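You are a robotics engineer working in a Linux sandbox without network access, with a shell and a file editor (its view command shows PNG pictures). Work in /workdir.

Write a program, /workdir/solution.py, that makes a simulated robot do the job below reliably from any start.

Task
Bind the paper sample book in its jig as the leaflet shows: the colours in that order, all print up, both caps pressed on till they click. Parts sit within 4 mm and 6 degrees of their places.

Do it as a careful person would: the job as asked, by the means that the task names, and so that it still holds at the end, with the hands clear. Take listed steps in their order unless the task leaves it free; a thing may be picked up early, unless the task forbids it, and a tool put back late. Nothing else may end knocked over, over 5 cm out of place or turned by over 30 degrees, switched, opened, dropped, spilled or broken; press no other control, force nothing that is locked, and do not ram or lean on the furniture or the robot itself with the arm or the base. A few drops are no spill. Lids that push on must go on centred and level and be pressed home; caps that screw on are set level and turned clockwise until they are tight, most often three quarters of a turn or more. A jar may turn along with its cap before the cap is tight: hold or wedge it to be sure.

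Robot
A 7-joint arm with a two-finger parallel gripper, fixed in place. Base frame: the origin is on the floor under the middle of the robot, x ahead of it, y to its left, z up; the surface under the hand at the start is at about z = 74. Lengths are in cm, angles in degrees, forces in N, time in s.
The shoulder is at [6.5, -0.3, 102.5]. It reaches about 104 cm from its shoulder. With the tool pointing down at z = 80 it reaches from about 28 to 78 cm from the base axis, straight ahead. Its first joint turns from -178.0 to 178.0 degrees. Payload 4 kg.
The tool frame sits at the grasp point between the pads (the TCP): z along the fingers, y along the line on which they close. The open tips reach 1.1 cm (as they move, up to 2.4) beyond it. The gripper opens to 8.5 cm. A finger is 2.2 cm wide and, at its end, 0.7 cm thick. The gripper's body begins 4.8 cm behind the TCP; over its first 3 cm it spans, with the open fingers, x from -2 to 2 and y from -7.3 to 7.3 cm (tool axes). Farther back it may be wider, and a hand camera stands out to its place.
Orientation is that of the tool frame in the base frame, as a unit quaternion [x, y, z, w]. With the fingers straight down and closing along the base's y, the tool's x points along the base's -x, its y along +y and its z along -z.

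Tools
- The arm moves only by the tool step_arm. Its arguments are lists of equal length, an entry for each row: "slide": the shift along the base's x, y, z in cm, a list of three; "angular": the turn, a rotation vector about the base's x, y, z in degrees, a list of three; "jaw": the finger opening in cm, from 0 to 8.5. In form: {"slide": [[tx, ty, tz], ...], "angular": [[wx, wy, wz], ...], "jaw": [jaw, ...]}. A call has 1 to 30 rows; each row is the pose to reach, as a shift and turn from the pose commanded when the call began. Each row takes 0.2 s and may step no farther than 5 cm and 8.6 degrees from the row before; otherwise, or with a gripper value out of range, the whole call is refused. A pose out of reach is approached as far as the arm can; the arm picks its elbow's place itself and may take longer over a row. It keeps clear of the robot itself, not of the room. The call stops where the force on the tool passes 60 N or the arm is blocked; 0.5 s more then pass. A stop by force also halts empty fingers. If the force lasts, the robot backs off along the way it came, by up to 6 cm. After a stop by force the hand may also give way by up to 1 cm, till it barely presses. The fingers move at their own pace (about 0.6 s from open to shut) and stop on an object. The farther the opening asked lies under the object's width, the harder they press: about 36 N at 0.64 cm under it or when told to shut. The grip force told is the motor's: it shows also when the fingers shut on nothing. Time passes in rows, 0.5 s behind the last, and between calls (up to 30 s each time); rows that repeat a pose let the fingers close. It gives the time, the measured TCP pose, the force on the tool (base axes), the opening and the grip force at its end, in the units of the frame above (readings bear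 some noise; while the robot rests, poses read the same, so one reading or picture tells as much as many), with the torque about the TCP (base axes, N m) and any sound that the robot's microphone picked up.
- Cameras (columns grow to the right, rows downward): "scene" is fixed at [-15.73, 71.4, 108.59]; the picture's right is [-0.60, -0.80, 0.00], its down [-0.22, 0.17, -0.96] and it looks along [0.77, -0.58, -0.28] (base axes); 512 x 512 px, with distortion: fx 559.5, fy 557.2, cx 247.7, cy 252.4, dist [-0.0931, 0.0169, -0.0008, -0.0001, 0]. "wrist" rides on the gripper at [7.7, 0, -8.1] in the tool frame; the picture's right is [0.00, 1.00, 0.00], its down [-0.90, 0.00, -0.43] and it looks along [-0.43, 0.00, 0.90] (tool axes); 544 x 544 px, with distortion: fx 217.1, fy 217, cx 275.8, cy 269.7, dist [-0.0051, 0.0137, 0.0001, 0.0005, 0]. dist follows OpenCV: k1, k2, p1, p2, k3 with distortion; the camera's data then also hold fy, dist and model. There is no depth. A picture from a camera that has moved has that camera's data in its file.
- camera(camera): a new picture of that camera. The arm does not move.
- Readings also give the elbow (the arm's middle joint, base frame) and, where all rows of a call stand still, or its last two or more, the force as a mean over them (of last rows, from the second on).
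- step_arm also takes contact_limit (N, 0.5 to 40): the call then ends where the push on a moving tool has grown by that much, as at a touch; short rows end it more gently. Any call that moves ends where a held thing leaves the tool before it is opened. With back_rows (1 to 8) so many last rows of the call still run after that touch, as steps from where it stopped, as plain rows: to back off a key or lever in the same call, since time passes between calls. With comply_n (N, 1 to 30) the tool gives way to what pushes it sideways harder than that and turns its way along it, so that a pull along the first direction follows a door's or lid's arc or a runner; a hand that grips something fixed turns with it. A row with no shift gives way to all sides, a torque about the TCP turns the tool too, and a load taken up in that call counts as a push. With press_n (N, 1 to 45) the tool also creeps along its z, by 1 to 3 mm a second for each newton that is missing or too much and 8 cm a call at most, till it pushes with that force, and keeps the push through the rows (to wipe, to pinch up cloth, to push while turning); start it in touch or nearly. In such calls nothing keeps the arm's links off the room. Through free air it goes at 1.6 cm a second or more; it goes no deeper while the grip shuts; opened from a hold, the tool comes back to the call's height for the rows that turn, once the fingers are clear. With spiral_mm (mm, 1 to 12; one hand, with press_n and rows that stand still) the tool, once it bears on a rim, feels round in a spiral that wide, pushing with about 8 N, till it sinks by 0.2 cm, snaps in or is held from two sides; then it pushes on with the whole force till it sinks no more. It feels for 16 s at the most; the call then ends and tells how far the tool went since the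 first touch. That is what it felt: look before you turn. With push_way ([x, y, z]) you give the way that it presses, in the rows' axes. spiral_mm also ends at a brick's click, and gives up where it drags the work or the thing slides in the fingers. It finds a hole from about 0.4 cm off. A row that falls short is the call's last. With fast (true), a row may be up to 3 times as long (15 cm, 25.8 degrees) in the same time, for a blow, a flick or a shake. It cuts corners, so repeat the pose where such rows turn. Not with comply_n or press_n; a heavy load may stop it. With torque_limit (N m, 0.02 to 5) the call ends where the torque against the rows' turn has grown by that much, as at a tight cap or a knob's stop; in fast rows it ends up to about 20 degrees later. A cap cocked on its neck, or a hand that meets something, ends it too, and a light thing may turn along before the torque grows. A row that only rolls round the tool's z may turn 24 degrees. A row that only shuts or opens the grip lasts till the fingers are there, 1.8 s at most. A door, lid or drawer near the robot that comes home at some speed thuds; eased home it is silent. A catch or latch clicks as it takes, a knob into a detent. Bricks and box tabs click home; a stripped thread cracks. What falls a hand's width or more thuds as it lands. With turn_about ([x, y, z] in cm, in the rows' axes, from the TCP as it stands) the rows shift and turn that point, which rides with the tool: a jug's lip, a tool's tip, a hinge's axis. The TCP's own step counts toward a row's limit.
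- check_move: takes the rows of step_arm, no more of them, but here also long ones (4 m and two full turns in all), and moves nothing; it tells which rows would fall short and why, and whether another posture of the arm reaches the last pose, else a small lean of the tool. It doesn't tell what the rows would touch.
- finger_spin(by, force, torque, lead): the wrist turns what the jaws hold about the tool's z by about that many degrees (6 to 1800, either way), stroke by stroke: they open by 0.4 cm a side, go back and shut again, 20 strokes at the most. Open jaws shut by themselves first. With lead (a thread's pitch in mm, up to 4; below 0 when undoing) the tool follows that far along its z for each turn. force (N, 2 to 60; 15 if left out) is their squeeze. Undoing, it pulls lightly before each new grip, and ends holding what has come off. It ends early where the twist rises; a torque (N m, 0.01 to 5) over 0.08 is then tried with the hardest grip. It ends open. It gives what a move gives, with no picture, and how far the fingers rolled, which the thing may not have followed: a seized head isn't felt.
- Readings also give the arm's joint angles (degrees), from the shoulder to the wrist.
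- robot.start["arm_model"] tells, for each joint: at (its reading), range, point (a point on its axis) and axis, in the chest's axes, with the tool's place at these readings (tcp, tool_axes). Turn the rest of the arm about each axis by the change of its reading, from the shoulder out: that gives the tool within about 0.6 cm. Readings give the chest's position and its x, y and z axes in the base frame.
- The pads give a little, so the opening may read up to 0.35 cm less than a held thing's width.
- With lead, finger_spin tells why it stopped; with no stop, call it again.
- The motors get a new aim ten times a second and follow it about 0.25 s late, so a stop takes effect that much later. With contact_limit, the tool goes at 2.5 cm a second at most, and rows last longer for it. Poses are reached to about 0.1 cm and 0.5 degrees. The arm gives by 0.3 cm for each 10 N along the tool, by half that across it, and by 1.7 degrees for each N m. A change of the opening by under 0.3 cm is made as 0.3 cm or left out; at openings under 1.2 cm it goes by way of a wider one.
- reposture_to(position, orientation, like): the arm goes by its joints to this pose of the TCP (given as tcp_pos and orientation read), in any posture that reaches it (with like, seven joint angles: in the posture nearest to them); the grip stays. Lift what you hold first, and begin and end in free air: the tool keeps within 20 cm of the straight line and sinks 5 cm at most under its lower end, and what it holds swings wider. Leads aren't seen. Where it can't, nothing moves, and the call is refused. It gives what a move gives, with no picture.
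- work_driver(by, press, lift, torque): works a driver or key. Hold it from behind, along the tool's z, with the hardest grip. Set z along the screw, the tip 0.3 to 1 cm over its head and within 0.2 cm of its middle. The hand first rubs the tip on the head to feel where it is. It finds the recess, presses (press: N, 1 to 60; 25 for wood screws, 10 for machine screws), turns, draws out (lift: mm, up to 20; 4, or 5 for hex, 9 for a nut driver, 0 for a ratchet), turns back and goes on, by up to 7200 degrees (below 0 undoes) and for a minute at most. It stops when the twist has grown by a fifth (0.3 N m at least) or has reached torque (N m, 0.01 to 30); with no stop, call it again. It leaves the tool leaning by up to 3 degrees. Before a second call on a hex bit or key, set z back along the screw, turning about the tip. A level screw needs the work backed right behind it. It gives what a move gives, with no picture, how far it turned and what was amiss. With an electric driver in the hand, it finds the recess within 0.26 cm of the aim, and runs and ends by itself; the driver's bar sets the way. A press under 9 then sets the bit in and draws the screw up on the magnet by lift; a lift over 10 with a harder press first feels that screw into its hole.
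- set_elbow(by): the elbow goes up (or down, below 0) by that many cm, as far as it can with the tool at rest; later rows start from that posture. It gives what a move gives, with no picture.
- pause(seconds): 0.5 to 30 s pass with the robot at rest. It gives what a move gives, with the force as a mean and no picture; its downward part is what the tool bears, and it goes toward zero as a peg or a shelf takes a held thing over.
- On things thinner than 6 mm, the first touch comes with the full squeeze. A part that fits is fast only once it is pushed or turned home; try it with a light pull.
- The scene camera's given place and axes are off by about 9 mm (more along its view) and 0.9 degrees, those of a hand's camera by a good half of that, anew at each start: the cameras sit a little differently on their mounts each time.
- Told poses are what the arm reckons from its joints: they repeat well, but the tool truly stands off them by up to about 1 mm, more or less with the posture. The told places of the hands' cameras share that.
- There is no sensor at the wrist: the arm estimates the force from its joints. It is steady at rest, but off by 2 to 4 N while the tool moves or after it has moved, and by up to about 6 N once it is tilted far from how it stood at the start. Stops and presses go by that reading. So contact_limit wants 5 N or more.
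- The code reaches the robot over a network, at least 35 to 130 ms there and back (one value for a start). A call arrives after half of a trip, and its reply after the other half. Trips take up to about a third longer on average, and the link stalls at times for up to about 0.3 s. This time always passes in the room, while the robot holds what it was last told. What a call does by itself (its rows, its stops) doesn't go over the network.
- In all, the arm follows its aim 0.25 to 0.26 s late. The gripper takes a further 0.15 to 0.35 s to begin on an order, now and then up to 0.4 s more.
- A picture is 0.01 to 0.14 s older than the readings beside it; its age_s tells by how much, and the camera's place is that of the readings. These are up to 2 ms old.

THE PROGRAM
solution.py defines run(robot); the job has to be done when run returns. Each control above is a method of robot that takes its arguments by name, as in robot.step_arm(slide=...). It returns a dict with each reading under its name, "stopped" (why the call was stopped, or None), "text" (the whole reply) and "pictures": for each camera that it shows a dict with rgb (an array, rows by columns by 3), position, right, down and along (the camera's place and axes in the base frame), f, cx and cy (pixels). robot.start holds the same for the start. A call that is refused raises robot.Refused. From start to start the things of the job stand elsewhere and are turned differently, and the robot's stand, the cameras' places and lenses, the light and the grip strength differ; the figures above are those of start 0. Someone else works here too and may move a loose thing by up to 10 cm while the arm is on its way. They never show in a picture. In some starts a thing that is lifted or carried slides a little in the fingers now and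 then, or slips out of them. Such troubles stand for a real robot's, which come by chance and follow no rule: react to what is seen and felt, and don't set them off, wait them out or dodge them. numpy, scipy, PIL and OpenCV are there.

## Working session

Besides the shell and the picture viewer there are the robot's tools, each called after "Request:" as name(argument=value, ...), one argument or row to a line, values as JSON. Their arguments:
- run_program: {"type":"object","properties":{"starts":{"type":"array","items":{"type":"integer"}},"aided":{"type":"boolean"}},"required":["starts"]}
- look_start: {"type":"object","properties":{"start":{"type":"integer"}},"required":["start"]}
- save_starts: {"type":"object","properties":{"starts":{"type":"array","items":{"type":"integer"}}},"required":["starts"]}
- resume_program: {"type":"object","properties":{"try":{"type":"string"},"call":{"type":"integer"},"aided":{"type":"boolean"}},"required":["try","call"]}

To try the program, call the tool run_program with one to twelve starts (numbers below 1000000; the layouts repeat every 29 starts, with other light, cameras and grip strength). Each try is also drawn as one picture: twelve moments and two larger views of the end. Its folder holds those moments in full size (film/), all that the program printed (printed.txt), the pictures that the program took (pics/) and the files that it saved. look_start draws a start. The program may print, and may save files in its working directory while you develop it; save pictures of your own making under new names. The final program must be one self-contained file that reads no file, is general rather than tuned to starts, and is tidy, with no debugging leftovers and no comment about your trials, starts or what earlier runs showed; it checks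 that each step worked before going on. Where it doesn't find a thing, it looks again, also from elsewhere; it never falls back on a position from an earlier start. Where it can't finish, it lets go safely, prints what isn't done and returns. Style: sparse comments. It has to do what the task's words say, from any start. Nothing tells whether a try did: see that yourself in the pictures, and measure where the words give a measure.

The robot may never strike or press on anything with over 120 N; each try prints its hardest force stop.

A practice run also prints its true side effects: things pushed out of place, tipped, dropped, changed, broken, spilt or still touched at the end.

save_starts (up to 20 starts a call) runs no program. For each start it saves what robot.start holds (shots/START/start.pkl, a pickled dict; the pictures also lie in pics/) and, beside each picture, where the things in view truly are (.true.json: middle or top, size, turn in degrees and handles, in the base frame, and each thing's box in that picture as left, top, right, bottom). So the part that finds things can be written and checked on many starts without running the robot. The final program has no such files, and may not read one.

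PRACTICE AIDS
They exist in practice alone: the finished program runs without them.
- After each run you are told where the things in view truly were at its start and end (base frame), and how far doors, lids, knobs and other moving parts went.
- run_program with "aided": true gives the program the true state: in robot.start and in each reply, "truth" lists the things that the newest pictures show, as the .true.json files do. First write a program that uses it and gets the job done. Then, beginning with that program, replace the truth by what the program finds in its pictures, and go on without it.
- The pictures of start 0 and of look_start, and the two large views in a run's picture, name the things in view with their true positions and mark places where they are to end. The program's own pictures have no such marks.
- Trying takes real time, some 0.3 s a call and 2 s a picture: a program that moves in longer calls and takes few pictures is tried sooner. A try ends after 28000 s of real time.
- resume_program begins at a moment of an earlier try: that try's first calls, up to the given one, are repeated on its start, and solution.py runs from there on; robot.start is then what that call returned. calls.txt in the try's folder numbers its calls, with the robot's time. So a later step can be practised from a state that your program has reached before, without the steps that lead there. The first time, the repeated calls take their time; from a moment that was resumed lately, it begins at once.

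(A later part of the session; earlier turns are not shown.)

```bash
cd /workdir && cat src/a_head.py src/b_view.py src/c_brass.py
```

```text
"""Binds the paper sample book: posts into the jig, ten leaves over them, two caps on top.

Lengths are in cm, angles in degrees. A pose is a pair (position, rotation matrix).
"""
from contextlib import suppress
from dataclasses import dataclass
from itertools import product

import cv2
import numpy as np
from scipy.ndimage import gaussian_filter1d
from scipy.optimize import least_squares
from scipy.spatial.transform import Rotation

# The leaflet's order, from the bottom up, with each leaf's colour beside the tray's wood.
LEAVES = {
    'grey': (0.85, 0.88, 0.97), 'purple': (0.86, 0.66, 1.31), 'blue': (0.55, 0.91, 1.56),
    'green': (0.55, 1.04, 0.72), 'yellow': (1.33, 1.38, 0.67), 'orange': (1.29, 0.92, 0.51),
    'red': (1.21, 0.46, 0.49), 'pink': (1.34, 0.98, 1.32), 'white': (1.42, 1.56, 1.84),
    'black': (0.39, 0.42, 0.49)}
WOOD = np.array([1.12, 1.0, 0.83])

BENCH_Z = 74.0
HOLE_X, HOLE_Y = 5.55, 1.7
POST_LENGTH, POST_RADIUS, TIP_RADIUS = 7.6, 0.3, 0.2
HEAD_RADIUS, HEAD_HEIGHT = 0.8, 0.6
CAP_RADIUS, CAP_HEIGHT = 0.8, 1.2
CAMERA_AT = np.array([7.7, 0.0, -8.1])
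UP = np.array([0.0, 0.0, 1.0])
ATTEMPTS = 8


@dataclass(frozen=True)
class Plate:
    """A box with its origin in the middle of its top; its two holes, if any, are at the +x end."""
    length: float
    width: float
    height: float
    hole: float = 0.0
    round: bool = False


PAD = Plate(13.5, 5.6, 0.7, 0.36)
BOARD = Plate(13.5, 5.6, 0.3, 0.36)
JIG = Plate(18.0, 9.0, 2.2, 0.86)
TRAY = Plate(84.0, 32.0, 1.2)
RAIL = Plate(0.7, 9.5, 0.7)
HOLDER = Plate(2.8, 2.8, 0.7)
LEAFLET_ZONE = Plate(84.0, 20.0, 27.0)
RAIL_X, SOCKET_DEPTH = 3.7, 0.6
HOLES = np.array([[HOLE_X, HOLE_Y, 0.0], [HOLE_X, -HOLE_Y, 0.0]])


class Trouble(Exception):
    """A step did not work."""


class OutOfReach(Trouble):
    """The arm fell short of a pose."""


def plate_of(name):
    return BOARD if name in ('grey', 'black') else PAD


def unit(v):
    return v / np.linalg.norm(v, axis=-1, keepdims=True)


def turn(degrees):
    return cv2.Rodrigues(np.radians(np.array(degrees, float)))[0]


def turn_of(R):
    return Rotation.from_matrix(R).as_rotvec(degrees=True)


def heading(yaw):
    return np.array([np.cos(np.radians(yaw)), np.sin(np.radians(yaw)), 0.0])


def yaw_of(v):
    return np.degrees(np.arctan2(v[1], v[0]))


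def wrap(angle):
    return (angle + 180) % 360 - 180


def at_height(p, z):
    return np.array([p[0], p[1], z])


def gap(a, b):
    return np.hypot(a[0] - b[0], a[1] - b[1])


def level(p):
    return p, np.eye(3)


def raised(pose, by):
    return pose[0] + by * UP, pose[1]


def compose(a, b):
    return a[0] + a[1] @ b[0], a[1] @ b[1]


def inverse(pose):
    return -pose[1].T @ pose[0], pose[1].T


def spot(pose, x=0.0, y=0.0, z=0.0):
    return pose[0] + pose[1] @ [x, y, z]


def covers(plate, pose, p, margin=0.0):
    x, y, _ = spot(inverse(pose), *p)
    return abs(x) < plate.length / 2 + margin and abs(y) < plate.width / 2 + margin


def angle_between(a, b):
    return np.degrees(np.arccos(np.clip(unit(a) @ unit(b), -1, 1)))


def tool_yaw(R):
    return yaw_of(np.cross(UP, R[:, 1]))


def tool_axes(yaw, tilt=0.0):
    """Fingers down with the camera on the side of yaw; a positive tilt raises the camera."""
    return turn([0, 0, yaw]) @ turn([0, -tilt, 0]) @ np.diag([1.0, -1.0, -1.0])


def tip_reach(opening):
    return np.interp(opening, [0, 1.7, 2.5, 4.0, 5.65, 7.05, 8.5], [2.45, 2.46, 2.42, 2.29, 2.02, 1.67, 1.13])


class View:
    """A hand camera picture. lens holds the corrections: shift, turn, focal length, centre."""

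    def __init__(self, picture, lens, tool, opening):
        self.rgb = picture['rgb'].astype(np.float32)
        self.brass = 600 * (self.rgb[..., :2].min(-1) - self.rgb[..., 2]) / (self.rgb.sum(-1) + 30)
        self.picture, self.tool, self.opening = picture, tool, opening
        axes = np.array([picture['right'], picture['down'], picture['along']], float).T
        self.told = np.array(picture['position'], float), Rotation.from_matrix(axes).as_matrix()
        self.dist = np.array(picture.get('dist', np.zeros(5)), float)
        self.correct(lens)

    def correct(self, lens):
        pic = self.picture
        self.p = self.told[0] + self.told[1] @ lens[:3]
        self.R = self.told[1] @ turn(lens[3:6])
        self.f = np.array([pic['f'], pic.get('fy', pic['f'])]) + lens[6]
        self.c = np.array([pic['cx'], pic['cy']]) - 0.5 + lens[7:9]
        self.hand_uv = self.project(self.tool[0] + self.tool[1] @ [1.1, 0, tip_reach(self.opening)])

    def project(self, points):
        local = (np.asarray(points, float) - self.p) @ self.R
        depth = np.maximum(local[..., 2], 1e-3)
        x, y = np.clip(local[..., 0] / depth, -3, 3), np.clip(local[..., 1] / depth, -3, 3)
        k1, k2, p1, p2, k3 = self.dist
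        r2 = x * x + y * y
        radial = 1 + r2 * (k1 + r2 * (k2 + r2 * k3))
        return self.c + self.f * np.stack([x * radial + 2 * p1 * x * y + p2 * (r2 + 2 * x * x),
                                           y * radial + 2 * p2 * x * y + p1 * (r2 + 2 * y * y)], -1)

    def clear(self, uv):
        """Whether pixels lie in the picture and are not hidden by the gripper."""
        inside = np.all((uv > 4) & (uv < np.array(self.rgb.shape[1::-1]) - 5), -1)
        across, below = np.abs(uv[..., 0] - self.hand_uv[0]), uv[..., 1] - self.hand_uv[1]
        inner = 8.1 * self.opening - 1
        outer = 9.3 * self.opening + 34 + 0.8 * np.maximum(below, 0)
        return inside & ((below < -2) | ((across < inner) & (below < 105)) | ((across > outer) & (below < 45)))

    def sample(self, uv, image=None):
        flat = uv.reshape(-1, uv.shape[-2], 2).astype(np.float32)
        image = self.rgb if image is None else image
        values = cv2.remap(image, flat, None, cv2.INTER_LINEAR, borderMode=cv2.BORDER_REPLICATE)
        return values.reshape(uv.shape[:-1] + image.shape[2:])

    def colour(self, points):
        """The median colour at those of the points that can be seen."""
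        uv = self.project(points)
        seen = self.clear(uv)
        return np.median(self.sample(uv[seen]), 0) if seen.any() else np.full(3, np.nan)

    def chart(self, plane, radius, scale, image=None):
        """The x-y plane of a pose as seen from straight over it: places, colours, visibility."""
        steps = np.arange(-int(radius * scale), int(radius * scale) + 1) / scale
        places = plane[0] + np.stack(np.meshgrid(steps, steps), -1) @ plane[1][:, :2].T
        uv = self.project(places)
        return places, self.sample(uv, image), self.clear(uv)

    def edges(self, uv, normal, span, image):
        """The offset of the best edge along each normal, and how strong it is."""
        steps = np.arange(-span - 1.5, span + 1.6, 0.25)
        profile = self.sample(uv[:, None] + steps[:, None] * normal[:, None], image)
        slope = 4 * gaussian_filter1d(profile, 2.4, axis=1, order=1, mode='nearest')
        strength = np.linalg.norm(slope, axis=-1) if slope.ndim == 3 else np.maximum(-slope, 0)
        left, mid, right = strength[:, :-2], strength[:, 1:-1], strength[:, 2:]
        steps = steps[1:-1]
        peaks = (mid >= left) & (mid > right) & (np.abs(steps) <= span)
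        best = np.argmax(peaks * mid * np.exp(-0.7 * (steps / span) ** 2), 1)
        rows = np.arange(len(uv))
        a, b, c = left[rows, best], mid[rows, best], right[rows, best]
        offset = steps[best] + 0.125 * (c - a) / np.maximum(2 * b - a - c, 1e-6)
        return offset, b * peaks[rows, best]


def fit(views, outline, start, sigma, spans, channel=None, bloom=1e-3):
    """Fits a model to edges. outline(x, view) gives points, tangents, outward ways and weights.

    bloom is by how many pixels the whole outline may look too wide or too narrow.
    Returns the parameters and the share of the visible outline that lies on an edge.
    """
    start, sigma = np.array(start, float), np.array(sigma, float)
    x, share = start.copy(), 0.0
    nudges = np.diag(np.minimum(sigma, 1.0) * 0.01)
    for span in spans:
        rows, offsets, weights, total = [], [], [], 0.0
        for view in views:
            points, tangent, outward, weight = outline(x, view)
            uv = view.project(points)
            weight = weight * view.clear(uv)
            total += np.minimum(2 * weight, 1).sum()
            along = view.project(points + 0.01 * tangent) - uv
            normal = unit(along[:, ::-1] * [1, -1] + 1e-9)
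            normal *= np.sign(np.sum(normal * (view.project(points + 0.01 * outward) - uv), 1))[:, None]
            offset, strength = view.edges(uv, normal, span, channel and channel(view, span))
            weight = weight * np.clip(strength / 4 - 0.5, 0, 1)
            moved = [view.project(outline(x + d, view)[0]) - uv for d in nudges]
            rows.append(np.sum(np.array(moved) * normal, -1).T / nudges.diagonal())
            offsets.append(np.where(weight > 0, offset, 0))
            weights.append(weight)
        J, offset, weight = np.vstack(rows), np.concatenate(offsets), np.concatenate(weights)
        J, prior, step = np.c_[J, np.ones(len(J))], np.r_[sigma, bloom] ** -2.0, np.zeros(len(x) + 1)
        for scale in np.geomspace(span, max(span / 6, 0.3), 5):
            w = weight / (1 + ((offset - J @ step) / scale) ** 2) ** 2 / scale ** 2
            step = np.linalg.solve(J.T * w @ J + np.diag(prior), J.T * w @ offset + np.r_[start - x, 0] * prior)
        x += step[:-1]
        share = np.sum(np.minimum(2 * weight, 1) * (np.abs(offset - J @ step) < 0.8)) / max(total, 20)
    return x, share


def circle(centre, R, radius, count=24):
    angles = np.arange(count) * 2 * np.pi / count
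    out = np.outer(np.cos(angles), R[:, 0]) + np.outer(np.sin(angles), R[:, 1])
    return centre + radius * out, np.cross(R[:, 2], out), out, np.ones(count)


def join(parts):
    return [np.concatenate(column) for column in zip(*parts)]


def plate_outline(plate, pose, view, holes=True):
    p, R = pose
    half = plate.length / 2, plate.width / 2
    parts = []
    for axis, sign in ((0, 1), (0, -1), (1, 1), (1, -1)):
        out, along = sign * R[:, axis], R[:, 1 - axis]
        steps = np.linspace(0.3 - half[1 - axis], half[1 - axis] - 0.3, 20 + 10 * axis)
        points = p + half[axis] * out + np.outer(steps, along)
        # A side face that shows as a sliver blurs the top's edge.
        sight = view.p - points
        sliver = view.f[0] * plate.height * (sight @ out) / np.sum(sight ** 2, 1)
        weight = np.where(sliver < 0.5, 1.0, np.where(sliver < 4, 0.05, 0.5))
        parts.append((points, np.tile(along, (len(steps), 1)), np.tile(out, (len(steps), 1)), weight))
    if holes:
        parts += [circle(p + R @ hole, R, plate.hole) for hole in HOLES]
    return join(parts)


def fit_pose(views, outline, pose, sigma, spans, frame=None, **options):
    """Refines a pose; sigma bounds its shift and turn along the axes of frame, or along its own."""
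    frame = frame or pose
    local = compose(inverse(frame), pose)

    def moved(x):
        return compose(compose(frame, (x[:3], turn(x[3:]))), local)

    x, share = fit(views, lambda x, view: outline(moved(x), view), np.zeros(6), sigma, spans, **options)
    return moved(x), share


def fit_plate(views, plate, pose, sigma, spans, holes=True, **options):
    return fit_pose(views, lambda at, view: plate_outline(plate, at, view, holes), pose, sigma, spans, **options)


def find_rectangles(view, plate, plane, radius):
    """Poses in the plane at which all four sides of the plate's top lie on edges, the best first."""
    scale = 4
    places, colours, seen = view.chart(plane, radius, scale)
    smooth = cv2.GaussianBlur(np.log(colours + 25), (0, 0), 0.7)
    gx, gy = cv2.Sobel(smooth, -1, 1, 0) / 8, cv2.Sobel(smooth, -1, 0, 1) / 8
    diff, mixed = np.sum(gx * gx - gy * gy, -1) * seen, np.sum(2 * gx * gy, -1) * seen
    size = len(places)
    a, b = round(plate.length * scale / 2), round(plate.width * scale / 2)
    best, best_yaw = np.zeros((size, size), np.float32), np.zeros((size, size))
    for yaw in range(0, 180, 3):
        M = cv2.getRotationMatrix2D(((size - 1) / 2,) * 2, yaw, 1)
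        ends = cv2.warpAffine(diff * np.float32(np.cos(np.radians(2 * yaw)))
                              + mixed * np.float32(np.sin(np.radians(2 * yaw))), M, (size, size))
        sides = cv2.blur(cv2.dilate(np.clip(-ends, 0, 0.01) ** 0.5, np.ones((3, 1))), (2 * a - 1, 1))
        ends = cv2.blur(cv2.dilate(np.clip(ends, 0, 0.01) ** 0.5, np.ones((1, 3))), (1, 2 * b - 1))
        score = 10 * (np.roll(sides, b, 0) * np.roll(sides, -b, 0) * np.roll(ends, a, 1) * np.roll(ends, -a, 1)).clip(0) ** 0.25
        score = cv2.warpAffine(cv2.blur(score, (3, 3)), M, (size, size), flags=cv2.WARP_INVERSE_MAP | cv2.INTER_LINEAR)
        best_yaw[score > best] = yaw
        best = np.maximum(best, score)
    peaks = np.argwhere((best == cv2.dilate(best, np.ones((9, 9)))) & (best > 0.5))
    peaks = sorted(map(tuple, peaks), key=lambda ij: -best[ij])[:100]
    return [(places[ij], plane[1] @ turn([0, 0, best_yaw[ij]])) for ij in peaks]


def on_plate(pose, xs, ys):
    return pose[0] + np.array([[x, y, 0.0] for x in xs for y in ys]) @ pose[1].T


def hole_contrast(view, plate, pose):
    """How much darker than their surroundings the plate's holes are, the fainter of the two."""
    centres = pose[0] + HOLES @ pose[1].T
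    if not view.clear(view.project(centres)).all():
        return 0.0
    shifts = on_plate((np.zeros(3), pose[1]), np.linspace(-0.4, 0.4, 5), np.linspace(-0.3, 0.3, 5))
    centres = (centres[:, None] + shifts).reshape(-1, 1, 3)
    ring = circle(np.zeros(3), pose[1], 1.0, 10)[0]
    inner = view.sample(view.project(centres + 0.45 * plate.hole * ring)).sum(-1).mean(1)
    outer = np.percentile(view.sample(view.project(centres + (plate.hole + 0.4) * ring)).sum(-1), 20, axis=1)
    return (1 - inner / (outer + 1)).reshape(2, -1).min(0).max()


def name_leaf(view, pose):
    """The leaf that the colour within the rectangle fits best, and the misfit."""
    patches = np.log(1 + np.array([view.colour(on_plate(pose, np.linspace(x - 1.5, x + 1.5, 7), (y - 1, y, y + 1)))
                                   for x in (-4.6, 0, 4.6) for y in (-1.2, 1.2)]))
    if np.isnan(patches).any():
        return None, np.inf
    colour = np.median(patches, 0)
    around = view.sample(view.project(on_plate(pose, np.linspace(-12, 12, 25), np.linspace(-8, 8, 17))))
    tint = np.log(around / WOOD + 1e-3)
    woody = np.ptp(tint, axis=1) < 0.16
    light = np.percentile(tint[woody, 2], 60) if woody.sum() > 20 else np.log(185)
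    gains = np.linspace(-0.7, 0.5, 25)
    misfits = {}
    for name, ratio in LEAVES.items():
        expected = np.minimum(np.log(WOOD * ratio) + light + gains[:, None], np.log(255))
        misfits[name] = np.hypot(np.linalg.norm(colour - expected, axis=1), 0.5 * gains).min()
    name = min(misfits, key=misfits.get)
    return name, misfits[name] + np.median(np.abs(patches - colour).max(1))


def tint_of(view, pose):
    return np.log(1 + view.colour(on_plate(pose, np.linspace(-6, 4.5, 22), np.linspace(-2.4, 2.4, 9))))


def tint_distance(tint, known):
    """The misfit of a tint to one that was seen in other light."""
    gains = np.linspace(-1.5, 1.5, 61)
    expected = np.minimum(known + gains[:, None], np.log(256))
    return np.hypot(np.linalg.norm(tint - expected, axis=1), 0.25 * gains).min()


def print_offset(view, pose):
    """How far along the leaf the light print on it lies."""
    xs, ys = np.linspace(-6, 6, 49), np.linspace(-2, 2, 17)
    red = view.sample(view.project(on_plate(pose, xs, ys)))[:, 0].reshape(len(xs), len(ys))
    ink = np.maximum(red - 1.3 * np.median(red), 0).sum(1)
    return ink @ xs / (ink.sum() + 1e-6)


def print_contrast(view, pose):
    """How strongly fine marks stand out on the leaf."""
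    uv = view.project(on_plate(pose, np.linspace(-6, 4, 51), np.linspace(-2, 2, 21))).reshape(51, 21, 2)
    shade = np.log(view.sample(uv).sum(-1) + 30)
    return np.percentile(np.abs(shade - cv2.medianBlur(shade, 5)) * view.clear(uv), 96)


def reversed_pose(pose):
    return pose[0], pose[1] @ turn([0, 0, 180])


def oriented(views, name, pose):
    """The leaf's pose with the holes at the right end, and how plainly that shows. The black board's print tells it."""
    def evidence(way):
        return sum(-print_offset(view, way) / 5 if name == 'black' else hole_contrast(view, PAD, way) for view in views)

    return max(((way, evidence(way)) for way in (pose, reversed_pose(pose))), key=lambda found: found[1])


def in_sight(view, plate, pose):
    rim = on_plate(pose, np.linspace(-0.55, 0.55, 5) * plate.length, (-plate.width / 2, plate.width / 2))
    return view.clear(view.project(rim)).all()


LEVEL = (0.5, 0.5, 1e-3, 1e-2, 1e-2, 4)


def find_leaves(view, centre, radius):
    """Maps the names of the leaves that lie flat around centre (at their undersides) to poses."""
    found = {}
    for pose in find_rectangles(view, PAD, level(centre + 0.6 * UP), radius):
        name, misfit = name_leaf(view, pose)
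        if name in found or misfit > 0.33 or not in_sight(view, PAD, pose):
            continue
        plate = plate_of(name)
        pose = at_height(pose[0], centre[2] + plate.height), pose[1]
        pose, share = fit_plate([view], plate, pose, LEVEL, (4, 2), holes=False)
        pose, evidence = oriented([view], name, pose)
        if share > 0.45 and evidence > 0.12:
            found[name] = fit_plate([view], plate, pose, LEVEL, (2, 1.5))[0]
    return found


def find_leaf(views, name, planes, radius):
    """The pose near one of the planes that fits the named leaf best in all views, and its outline's share."""
    fits = [(None, 0.0)]
    for view, plane in product(views, planes):
        if angle_between(view.p - plane[0], plane[1][:, 2]) > 55:
            continue
        for pose in find_rectangles(view, PAD, plane, radius)[:int(radius ** 2 / 15)]:
            named, misfit = name_leaf(view, pose)
            if named == name and misfit < 0.45:
                fits.append(fit_plate(views, plate_of(name), pose, (1, 1, 1.5, 10, 10, 5), (8, 5, 3, 1.5), holes=False))
                break
    return max(fits, key=lambda found: found[1])


def find_jig(view, centre, radius):
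    """The empty jig's pose, if it shows around centre (at its top)."""
    for pose in find_rectangles(view, JIG, level(centre), radius):
        top = view.sample(view.project(on_plate(pose, np.linspace(-7.5, 3.5, 8), np.linspace(-3, 3, 5))))
        steely = (np.ptp(top, axis=1) < 0.25 * top.max(1)) & (top[:, 2] > 0.88 * top[:, 0]) & (top.max(1) > 70)
        if steely.mean() < 0.85 or not in_sight(view, JIG, pose):
            continue
        pose, share = fit_plate([view], JIG, pose, LEVEL, (4, 2), holes=False)
        pose = max((pose, reversed_pose(pose)), key=lambda way: hole_contrast(view, JIG, way))
        if share > 0.45 and hole_contrast(view, JIG, pose) > 0.25:
            return fit_plate([view], JIG, pose, LEVEL, (2, 1.5))[0]
    return None


def frame_along(axis):
    side = unit(np.cross(axis, [1.0, 0, 0] if abs(axis[0]) < 0.7 else [0, 1.0, 0]))
    return np.column_stack([side, np.cross(axis, side), axis])


def flanks(base, axis, radius, spots, view):
    """The two outlines of a cylinder's side, at the given distances along its axis."""
    sight = view.p - base
    sight -= axis * (sight @ axis)
    reach = np.linalg.norm(sight) + 1e-9
    lean = min(radius / reach, 1.0)
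    parts = []
    for sign in (-1, 1):
        out = (lean * sight + sign * np.sqrt(1 - lean ** 2) * np.cross(axis, sight)) / reach
        parts.append((base + np.outer(spots, axis) + radius * out, np.tile(axis, (len(spots), 1)),
                      np.tile(out, (len(spots), 1)), np.full(len(spots), float(lean < 0.5))))
    return join(parts)


def rim(centre, R, facing, radius, view):
    """The part of a cylinder's rim that stands against the background; facing is +1 or -1 along z."""
    points, tangent, out, _ = circle(centre, R, radius, 32)
    sight, end = unit(view.p - points), facing * R[:, 2]
    side, face = np.sum(sight * out, 1), sight @ end
    outward = out * np.abs(face)[:, None] + end * np.abs(side)[:, None]
    return points, tangent, outward, 1.0 * (side * face < 0.02)


def silhouette(points, centre, view, count=40):
    """The outline of a small convex body that is given by points on it."""
    ray = centre - view.p
    side = unit(np.cross(view.R[:, 1], ray))
    normals = circle(np.zeros(3), np.column_stack([side, np.cross(unit(ray), side), unit(ray)]), 1.0, 3 * count)[0]
    flat = (points - view.p) * (ray @ ray / ((points - view.p) @ ray))[:, None] - ray
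    ways = normals[::3]
    reach = (flat @ normals.T).max(0) / np.maximum(ways @ normals.T, 1e-6)
    out = normals[reach.argmin(1)]
    return centre + reach.min(1)[:, None] * ways, np.cross(unit(ray), out), out, np.ones(count)


def turned_outline(profile, pose, view):
    return silhouette(np.vstack([circle(spot(pose, z=z), pose[1], radius, 32)[0] for radius, z in profile]), pose[0], view)


def cap_outline(pose, view):
    """A cap's pose has its origin at the middle and z towards the domed end."""
    return turned_outline(((CAP_RADIUS, -0.6), (CAP_RADIUS, 0.38), (0.72, 0.47), (0.5, 0.55), (0.2, 0.6)), pose, view)


def stub_outline(pose, view):
    """The end of a post that stands out of the full book, with the origin just under its tip."""
    points, tangent, outward, _ = turned_outline(((POST_RADIUS, -0.5), (POST_RADIUS, 0.05), (TIP_RADIUS, 0.2)), pose, view)
    return points, tangent, outward, 1.0 * (outward[:, 2] > -0.12)


def brass_channel(view, span):
    """Brass stands out best by its hue, but its edge lies more truly in the plain picture."""
    return view.brass if span > 1.5 else None


def stands_out(view, p):
    """Whether there is a small brass thing at p."""
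    inner, outer = (np.median(view.sample(view.project(circle(p, view.R, radius)[0]), view.brass)) for radius in (0.45, 1.5))
    return inner > outer + 20


def bore_contrast(view, centre, R):
    inner, outer = (view.sample(view.project(circle(centre, R, radius, 16)[0]))[:, :2].sum(1) for radius in (0.17, 0.57))
    return 1 - np.percentile(inner, 30) / np.percentile(outer, 15)


def find_tip(view, expected, radius):
    """Where a post's flat tip shows as a light disc in a darker ring, or None."""
    steps = np.linspace(-radius, radius, int(radius / 0.02) + 1)
    centres = on_plate((expected, np.eye(3)), steps, steps)
    ring, green = circle(np.zeros(3), np.eye(3), 1.0, 16)[0], np.ascontiguousarray(view.rgb[..., 1])
    inner, outer = (np.log(view.sample(view.project(centres[:, None] + r * ring), green) + 20) for r in (0.13, 0.27))
    contrast = np.minimum(inner - outer, 0.2).mean(1) - inner.std(1)
    best = centres[np.argmax(contrast)]
    x, share = fit([view], lambda x, _: circle(best + [x[0], x[1], 0], np.eye(3), TIP_RADIUS + x[2]),
                   np.zeros(3), (0.05, 0.05, 0.02), (1.5, 1), lambda *_: green)
    print('  disc', best + [x[0], x[1], 0] - expected, round(x[2], 3), round(contrast.max(), 2), round(share, 2))
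    return best + [x[0], x[1], 0] if contrast.max() > 0.04 and share > 0.6 else None


def shaft_outline(pose, view):
    return flanks(pose[0], pose[1][:, 2], POST_RADIUS, np.linspace(2, POST_LENGTH - 0.5, 20), view)


def post_outline(pose, view, sunk=False):
    """A post's pose has its origin under the head and z along the shaft."""
    p, R = pose
    axis = R[:, 2]
    shoulder = p + HEAD_HEIGHT * axis
    head = circle(shoulder, R, HEAD_RADIUS, 32) if sunk else rim(shoulder, R, 1, HEAD_RADIUS, view)
    toward = unit(np.cross(axis, np.cross(view.p - p, axis)))
    behind_shaft = (head[2] @ toward < 0) & (np.abs((head[0] - p) @ np.cross(axis, toward)) < POST_RADIUS + 0.15)
    parts = [head[:3] + (head[3] * ~behind_shaft,)]
    if not sunk:
        parts.append(rim(p, R, -1, HEAD_RADIUS, view))
    spots = np.linspace(HEAD_HEIGHT + 0.3, POST_LENGTH - 0.5, 24)
    shaft = flanks(p, axis, POST_RADIUS, spots, view)
    ray = shaft[0] - view.p
    beyond = view.p + ray * ((shoulder - view.p) @ axis / (ray @ axis + 1e-9))[:, None]
    shaft[3] *= np.linalg.norm(beyond - shoulder, axis=1) > HEAD_RADIUS + 0.1
    return join(parts + [shaft])


def brass_spots(views, centre, radius, heights):
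    """Places where all views that see them show a small brass thing, with scores, the best first."""
    scale, spots = 5, []
    disc = cv2.getStructuringElement(cv2.MORPH_ELLIPSE, (17, 17))
    for z in heights:
        total, least, count = 0, np.inf, 0
        for view in views:
            places, brass, seen = view.chart(level(at_height(centre, z)), radius, scale, view.brass)
            brass = cv2.GaussianBlur(brass, (0, 0), 0.8)
            blob = cv2.GaussianBlur(cv2.morphologyEx(brass, cv2.MORPH_TOPHAT, disc), (0, 0), 2.2)
            seen &= np.linalg.norm((places - view.p)[..., :2], axis=-1) < 1.2 * (view.p[2] - z)
            seen = cv2.erode(seen.astype(np.uint8), np.ones((5, 5))) > 0
            total, count = total + blob * seen, count + seen
            least = np.minimum(least, np.where(seen, blob, np.inf))
        score = np.where(count > 0, 0.7 * least + 0.3 * total / np.maximum(count, 1), 0).astype(np.float32)
        for ij in map(tuple, np.argwhere((score == cv2.dilate(score, disc)) & (score > 18))):
            spots.append((score[ij], places[ij]))
    kept = []
    for score, place in sorted(spots, key=lambda spot: -spot[0]):
        if all(gap(place, other) > 1.5 for _, other in kept):
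            kept.append((score, place))
    return kept


def shaft_from(views, head):
    """The level way from a lying post's head along which its shaft shows best."""
    ways = np.array([heading(yaw) for yaw in range(0, 360, 3)])
    lines = head + np.linspace(1.5, 6, 10)[:, None] * (ways - 0.07 * UP)[:, None]
    return ways[np.argmax(sum(np.percentile(view.sample(view.project(lines), view.brass), 30, axis=1) for view in views))]


def has_shaft(views, place):
    """Whether a thin brass rod rises from the place."""
    line = place + np.outer(np.linspace(2.5, 6.5, 9), UP)
    ridges = []
    for view in views:
        if gap(view.p, place) < 4 or not view.clear(view.project(line)).all():
            continue
        side = unit(np.cross(UP, view.p - place))
        band = view.sample(view.project(line[:, None] + np.outer(np.linspace(-1.2, 1.2, 25), side)), view.brass)
        ridges.append(np.median(band[:, 7:18].max(1) - np.maximum(band[:, :3].mean(1), band[:, -3:].mean(1))))
    return bool(ridges) and np.median(ridges) > 15
```

```bash
cd /workdir && cat src/d_arm.py src/e_calib.py src/f_parts.py
```

```text
WRIST, REACH = 30.95, 72.3


class Kinematics:
    def __init__(self, start):
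        model = start['arm_model']
        self.at = np.array(model['at'], float)
        self.low, self.high = np.array(model['range'], float).T
        self.point = np.array(model['point'], float) + start['chest position']
        self.axis = unit(np.array(model['axis'], float))
        self.tcp = np.array(model['tcp'], float) + start['chest position']
        self.axes = Rotation.from_matrix(np.array(model['tool_axes'], float).T).as_matrix()
        self.shoulder = at_height(self.point[0], self.point[1][2])

    def forward(self, q):
        R, t, points, axes = np.eye(3), np.zeros(3), [], []
        for axis, point, angle in zip(self.axis, self.point, q - self.at):
            points.append(R @ point + t)
            axes.append(R @ axis)
            step = turn(axis * angle)
            t, R = t + R @ (point - step @ point), R @ step
        return R @ self.tcp + t, R @ self.axes, np.array(points), np.array(axes)

    def solve(self, p, R, q):
        free = [0, 1, 3, 4, 5, 6]
        for _ in range(40):
            tcp, tool, points, axes = self.forward(q)
            error = np.r_[p - tcp, 30 * cv2.Rodrigues(R @ tool.T)[0].ravel()]
            if np.abs(error).max() < 0.01:
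                return wrap(q)
            J = np.c_[np.cross(axes, tcp - points), 30 * axes].T[:, free]
            step = np.degrees(np.linalg.solve(J.T @ J + 0.5 * np.eye(6), J.T @ error))
            q[free] += step * min(1, 25 / np.abs(step).max())
        return None

    def posture(self, p, R):
        """An elbow-up posture for the pose, clear of the joints' ends, or None."""
        azimuth = yaw_of(p - WRIST * R[:, 2] - self.shoulder)
        roll = np.degrees(np.arctan2(-R[0, 1], R[1, 1])) - azimuth + 180
        for swing in (0, 20, -20, 40, -40, 60, -60, 80, -80):
            q = self.solve(p, R, np.array([azimuth + swing / 2, 35, swing, 75, 0, 70, roll], float))
            if q is None and swing == 0:
                return None
            if q is not None and q[3] > 13 and np.all((q > self.low + 12) & (q < self.high - 12)):
                return q
        return None


class Arm:
    """Keeps track of the commanded pose (p, R), which the rows of a call start from."""

    def __init__(self, robot):
        self.robot, self.reading = robot, robot.start
        self.kinematics = Kinematics(robot.start)
        self.p, self.R = self.pose
        self.jaw = 8.5
        self.lens = np.zeros(9)
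        self.clicked = False

    @property
    def pose(self):
        return np.array(self.reading['tcp_pos'], float), Rotation.from_quat(self.reading['orientation']).as_matrix()

    @property
    def opening(self):
        return self.reading['gripper_width']

    def wrist(self, p, R):
        return p - WRIST * R[:, 2] - self.kinematics.shoulder

    def azimuth(self, p):
        return yaw_of(p - self.kinematics.shoulder)

    def reaches(self, p, R, spare=0.0):
        return np.linalg.norm(self.wrist(p, R)) < REACH + 0.5 - spare and self.kinematics.posture(p, R) is not None

    def drawn_in(self, p, R):
        """p, shifted level towards the base as far as the arm's reach demands."""
        wrist = self.wrist(p, R)
        most = np.sqrt(max(REACH ** 2 - wrist[2] ** 2, 1))
        return p - at_height(wrist, 0) * max(0, 1 - most / np.hypot(*wrist[:2]))

    def follow(self, poses, jaw=None, **options):
        """Runs through the poses, a row each. Returns False where a touch that was asked for ends it."""
        self.jaw = self.jaw if jaw is None else jaw
        size = 30 if np.allclose(poses[0][1], poses[-1][1], atol=0.2) and len(poses) <= 30 else 24
        for first in range(0, len(poses), size):
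            rows = poses[first:first + size]
            self.reading = self.robot.step_arm(slide=[(p - self.p).tolist() for p, _ in rows],
                                               angular=[turn_of(R @ self.R.T).tolist() for _, R in rows],
                                               jaw=[float(self.jaw)] * len(rows), **options)
            text, stopped = self.reading['text'], self.reading['stopped']
            self.clicked |= any(line.startswith('heard') and ('snap' in line or 'click' in line) for line in text.splitlines())
            self.p, self.R = self.pose if stopped or 'out of reach' in text else rows[-1]
            if stopped and 'left the tool' in stopped:
                raise Trouble('it slipped out of the fingers')
            if stopped and options:
                return False
            if stopped:
                raise Trouble(f'the arm was stopped ({stopped})')
            if np.linalg.norm(self.p - rows[-1][0]) > 1 or np.linalg.norm(turn_of(self.R @ rows[-1][1].T)) > 4:
                raise OutOfReach('the arm does not reach there')
        return True

    def move(self, p=None, R=None, jaw=None, pace=3.0, hold=1, **options):
        """Moves in a straight line, by pace cm a row."""
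        shift = np.zeros(3) if p is None else p - self.p
        swing = np.zeros(3) if R is None else turn_of(R @ self.R.T)
        count = max(1, int(np.ceil(max(np.linalg.norm(shift) / pace, np.linalg.norm(swing) / 7))))
        shares = np.r_[np.arange(1, count + 1) / count, np.ones(hold)]
        return self.follow([(self.p + s * shift, turn(s * swing) @ self.R) for s in shares], jaw, **options)

    def settle(self, p, R, point):
        """Goes to the pose and takes out what remains of the error at a point of the tool frame."""
        self.move(p, R, pace=1.0)
        for _ in range(3):
            error = spot((p, R), *point) - spot(self.pose, *point)
            if np.hypot(*error[:2]) < 0.03:
                break
            self.move(self.p + 0.8 * at_height(error, 0))

    def touch(self, z, pace=0.25, force=6):
        """Goes down until z. Tells whether it met something on the way."""
        return not self.move(at_height(self.p, z), pace=pace, contact_limit=force)

    def press(self, force):
        """Pushes down on what the tool touches. The way slants inward, as the loaded arm gives outward."""
        self.move(self.p - 3.5 * UP - 0.6 * heading(self.azimuth(self.p)), pace=0.15, contact_limit=force)

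    def grip(self, jaw):
        self.move(jaw=jaw, hold=3)

    def rise(self, z, pace=3.0):
        """Goes straight up to z, or as straight as the reach allows."""
        if z > self.p[2] + 0.05:
            heights = np.linspace(self.p[2], z, int((z - self.p[2]) / pace) + 2)[1:]
            self.follow([(self.drawn_in(at_height(self.p, h), self.R), self.R) for h in np.r_[heights, z]])

    def unwind(self):
        """Goes by the joints to a plain posture high over the bench, out of any that is twisted."""
        with suppress(OutOfReach):
            self.rise(self.p[2] + 7)
        azimuth = float(np.clip(self.azimuth(self.p), -30, 75))
        p = at_height(self.kinematics.shoulder + 48 * heading(azimuth), BENCH_Z + 34)
        try:
            self.reading = self.robot.reposture_to(position=p.tolist(), like=[azimuth, 20, 0, 80, 0, 80, 0],
                                                   orientation=Rotation.from_matrix(tool_axes(azimuth)).as_quat().tolist())
        except self.robot.Refused as refusal:
            raise Trouble(f'the arm cannot unwind ({refusal})') from refusal
        self.p, self.R = self.pose

    def withdraw(self, z):
        try:
            self.rise(z)
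        except OutOfReach:
            self.unwind()

    def arc(self, p, R):
        """The rows of a way round the base on which the last joint stays off its ends."""
        ends = []
        for at, axes in ((self.p, self.R), (p, R)):
            wrist, yaw = self.wrist(at, axes), tool_yaw(axes)
            ends.append([np.hypot(*wrist[:2]), yaw_of(wrist), at[2], wrap(yaw - yaw_of(wrist)), turn([0, 0, -yaw]) @ axes])
        (*start, lean), (*end, last_lean) = ends
        start[3] += 360 * round((self.reading['joint angles'][6] - start[3]) / 360)
        end[3] = min((r for r in end[3] + np.array([-360, 0, 360]) if abs(r) < 190), key=lambda r: abs(r - start[3]))
        tip = turn_of(last_lean @ lean.T)

        def pose_at(share):
            radius, azimuth, z, roll = np.add(start, share * np.subtract(end, start))
            axes = turn([0, 0, azimuth + roll]) @ turn(share * tip) @ lean
            at = at_height(self.kinematics.shoulder + radius * heading(azimuth) + WRIST * axes[:, 2], z)
            return self.drawn_in(at, axes), axes

        for count in range(1, 200):
            poses = [pose_at(share) for share in np.linspace(0, 1, count + 1)]
            if all(np.linalg.norm(b[0] - a[0]) < 3.5 and np.linalg.norm(turn_of(b[1] @ a[1].T)) < 7
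                   for a, b in zip(poses, poses[1:])):
                return poses[1:] + poses[-1:]

    def travel(self, p, R, safe_z, jaw=None):
        """Goes to the pose with the TCP at safe_z or higher on the way across."""
        self.withdraw(safe_z)
        if abs(self.reading['joint angles'][4]) > 135 or self.reading['joint angles'][5] < -20:
            with suppress(Trouble):
                self.unwind()
        over = at_height(p, max(p[2], safe_z))
        try:
            self.follow(self.arc(over, R), jaw)
        except OutOfReach:
            self.unwind()
            self.follow(self.arc(over, R), jaw)
        if p[2] < safe_z - 0.05:
            self.move(self.drawn_in(p, R))

    def look(self):
        picture = self.robot.camera(camera='wrist')['pictures']['wrist']
        return View(picture, self.lens, self.pose, self.opening)


def hole_marks(view, plate, pose):
    """Pixels of the middles of the plate's holes, each fitted on its own, by the hole's number."""
    marks = {}
    for number, hole in enumerate(HOLES):
        x, share = fit([view], lambda x, _: circle(spot(pose, *(hole + [x[0], x[1], 0])), pose[1], plate.hole + x[2]),
                       np.zeros(3), (0.2, 0.2, 0.05), (2, 1.5, 1))
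        if share > 0.8:
            marks[number] = view.project(spot(pose, *(hole + [x[0], x[1], 0])))
    return marks


def agreed(poses):
    """The poses that agree with the best supported one."""
    groups = [[b for b in poses if gap(a[0], b[0]) < 2.5 and angle_between(a[1][:, 0], b[1][:, 0]) < 10] for a in poses]
    return max(groups, key=len, default=[])


def calibrate(views, sightings):
    """Finds the camera's corrections from the leaves' holes. Returns them and the rails' height."""
    points, heights, seen = [], [], []
    for name in LEAVES:
        poses = agreed([found[name] for found in sightings if name in found])
        marks = [(index, hole_marks(view, plate_of(name), found[name])) for index, (view, found) in enumerate(zip(views, sightings))
                 if any(found.get(name) is pose for pose in poses) and np.linalg.norm(found[name][0] - view.p) < 45]
        for number, hole in enumerate(HOLES):
            pixels = [(index, len(points), *found[number]) for index, found in marks if number in found]
            if len(pixels) > 2:
                points.append(np.median([spot(pose, *hole) for pose in poses], 0))
                heights.append(plate_of(name).height)
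                seen += pixels
    if len(seen) < 30:
        raise Trouble('too few holes show to calibrate the camera')
    points, seen = np.array(points), np.array(seen)
    rows = [seen[seen[:, 0] == index] for index in range(len(views))]

    def misfit(x):
        places, errors = points + x[9:].reshape(-1, 3), [x[:9] * np.repeat([0.3, 0.3, 0.5], 3), 0.05 * x[9:]]
        for view, row in zip(views, rows):
            view.correct(x[:9])
            errors.append((view.project(places[row[:, 1].astype(int)]) - row[:, 2:]).ravel())
        return np.concatenate(errors)

    x = least_squares(misfit, np.zeros(9 + points.size), loss='soft_l1', f_scale=0.3, max_nfev=40).x
    misfit(x)
    return x[:9], np.median(points[:, 2] + x[11::3] - heights)


def hand_points(opening, shut):
    """Points all over the hand and its camera, in the tool frame, from the one opening to the other."""
    finger = ((0, 0), (0.35, 0), (0.7, 0), (0, 0.8), (0.85, 0.8), (0, 1.6), (1.0, 1.6), (1.3, 2.6), (1.8, 3.6), (2.6, 4.6))
    points = [(x, side * (width / 2 + out), tip_reach(width) - back) for width in (opening, shut) for side in (-1, 1)
              for x in np.linspace(-1.1, 1.1, 4) for out, back in finger]
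    points += [(x, y, -4.8) for x in (-2, 0, 2) for y in np.linspace(-7.3, 7.3, 15)]
    points += [(*(4.6 * heading(a))[:2], -z) for a in range(0, 360, 20) for z in range(9, 34, 2)]
    points += [(x, y, z) for x in (5, 7, 9.3) for y in np.linspace(-6, 6, 11) for z in (-7.5, -10.5)]
    return np.array(points)


def pad_middle(tilt, depth, opening):
    """Where the fingers bear on a thing, in the tool frame, if their lowest corner is depth under that."""
    sin, cos = abs(np.sin(np.radians(tilt))) + 1e-9, np.cos(np.radians(tilt))
    across = min(depth / sin, 2.2)
    back = (2 * depth - across * sin) / cos / 2
    return np.array([np.sign(tilt) * (across / 2 - 1.1), 0, tip_reach(opening) - back])


def grip_at(point, R, local):
    return point - R @ local, R


class Part:
    """A thing to be handled. pose is where it was last seen; sure is whether it should still be there.

    sway and play bound a fit on the bench and in the fingers; slides are the (ahead, down, pitch) tried after a shift there.
    """
    channel = staticmethod(brass_channel)
    squeeze, least_share, bloom = 0.0, 0.5, 0.3

    def __init__(self, name):
        self.name, self.pose, self.hint = name, None, None
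        self.sure = self.in_hand = self.fitted = False

    def fit(self, views, pose, sigma, spans, **options):
        return fit_pose(views, self.outline, pose, sigma, spans, channel=self.channel, bloom=self.bloom, **options)

    def gripped(self, held):
        return held[0] * [1, 0, 1], held[1]


class Leaf(Part):
    channel, bloom = None, 1e-3
    width, squeeze, openings = PAD.width, PAD.width - 0.8, (7.2, 6.5)
    sway, play, least_share = (0.5, 0.5, 0.15, 1, 0.6, 4), (0.5, 0.2, 0.3, 1, 4, 1), 0.68
    slides = [(x, z, pitch) for x in (-0.6, 0, 0.6) for z in (0, 0.4, 0.8, 1.2) for pitch in (-12, -6, 0, 6, 12)]

    def __init__(self, name):
        super().__init__(name)
        self.plate, self.tint, self.contrast = plate_of(name), None, None

    def outline(self, pose, view):
        return plate_outline(self.plate, pose, view)

    def boxes(self):
        return [(self.plate, self.pose)]

    def grips(self, yaws, tilts):
        """(cost, tool pose) for grips across the width; at yaw 0 the camera is over the holes."""
        deepest = self.plate.height + 0.4
        for yaw in yaws:
            for tilt in tilts:
                for depth in deepest + np.array([0.2] * (tilt > 25) + [0, -0.18, -0.33, -0.46, -0.58]):
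                    for x in np.linspace(-3.5, 3.5, 15):
                        cost = abs(tilt) / 12 + abs(x) / 2 + 6 * (deepest - depth) + abs(yaw - 180 * round(yaw / 180)) / 2.5
                        yield cost, grip_at(spot(self.pose, x), self.pose[1] @ tool_axes(yaw, tilt), pad_middle(tilt, depth, self.width))

    def gripped(self, held):
        """The closing fingers square the leaf between them."""
        pivot = np.array([0, 0, tip_reach(self.width) - 0.7])
        side = held[1][:, 1] * np.sign(held[1][1, 1])
        square = turn(np.degrees(np.cross(side, [0, 1, 0])))
        return super().gripped((pivot + square @ (held[0] - pivot), square @ held[1]))


class Post(Part):
    width, openings = 2 * POST_RADIUS, (2.6, 1.8)
    sway, play = (0.15, 0.15, 0.03, 0.5, 0.5, 1e-2), (0.05, 0.1, 0.03, 0.5, 2, 1e-2)
    slides = [(0, z, pitch) for z in (0, 0.7) for pitch in range(-16, 17, 2)]

    @property
    def standing(self):
        return self.pose[1][2, 2] > 0.9

    def outline(self, pose, view):
        return post_outline(pose, view, sunk=pose[1][2, 2] > 0.9 and not self.in_hand)

    def boxes(self):
        return [(Plate(0.7, 0.7, 0, round=self.standing), (spot(self.pose, z=z) + 0.3 * UP, np.eye(3))) for z in np.linspace(0, POST_LENGTH - 0.3, 8)]

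    def grips(self, azimuth, tilts):
        """(cost, tool pose) for grips on the shaft; tilts are those for a lying post, the best first."""
        if self.standing:
            point = spot(self.pose, z=POST_LENGTH - 1.5)
            for swing, tilt in product(range(-135, 136, 15), (0, 12, 24, 36)):
                yield abs(swing) / 60 + tilt / 12, grip_at(point, tool_axes(azimuth + swing, tilt), pad_middle(tilt, 1.4, self.width))
            return
        for way, tilt, z, depth in product((-1, 1), tilts, (2.2, 3, 4, 5, 6), (0.55, 0.43, 0.32, 0.22)):
            R = tool_axes(yaw_of(way * self.pose[1][:, 2]), tilt)
            cost = tilts.index(tilt) / 2 + abs(z - 4) / 3 + 0.6 / depth ** 1.5
            yield cost, grip_at(spot(self.pose, z=z), R, pad_middle(tilt, depth, self.width))


class Cap(Part):
    width, openings = CAP_RADIUS + CAP_HEIGHT / 2, (3.2, 2.4)
    sway, play = (0.2, 0.2, 0.02, 1, 1, 1e-2), (0.1, 0.1, 0.02, 0.1, 1, 1e-2)
    slides = []

    @property
    def upright(self):
        return self.pose[1][2, 2] > 0.8

    def outline(self, pose, view):
        return cap_outline(pose, view)

    def boxes(self):
        size = 2 * (CAP_RADIUS if abs(self.pose[1][2, 2]) > 0.9 else 1.0)
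        return [(Plate(size, size, 0, round=True), (self.pose[0] + 0.7 * UP, np.eye(3)))]

    def fit(self, views, pose, sigma, spans, **options):
        pose, share = super().fit(views, pose, sigma, spans, **options)
        return pose, share * any(stands_out(view, pose[0]) for view in views)

    def grips(self, azimuth, tilts, any_way=False):
        """(cost, tool pose); with any_way, a lying cap may also be taken off its middle or by its ends."""
        axis = self.pose[1][:, 2]
        if abs(axis[2]) < 0.6:
            yaws = [(6 * (swing % 180 > 0), yaw_of(axis) + swing) for swing in range(0, 360, 90 if any_way else 180)]
            depths, shifts = (0.6, 0.45), (0, 0.3, 0.6, 0.9) if any_way else (0,)
        else:
            yaws, depths, shifts = [(0, azimuth + swing) for swing in range(-165, 181, 15)], (0.42, 0.3), (0, 0.35, 0.6)
        for (cost, yaw), tilt, depth, shift in product(yaws, tilts, depths, shifts):
            cost += abs(wrap(yaw - azimuth)) / 120 + abs(tilt - tilts[0]) / 15 + 2 * shift - 4 * depth
            for x in {shift, -shift} if tilt == 0 or shift == 0 or (any_way and shift < 0.7) else ():
                yield cost, grip_at(self.pose[0] + x * heading(yaw), tool_axes(yaw, tilt), pad_middle(tilt, depth, self.width))
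```

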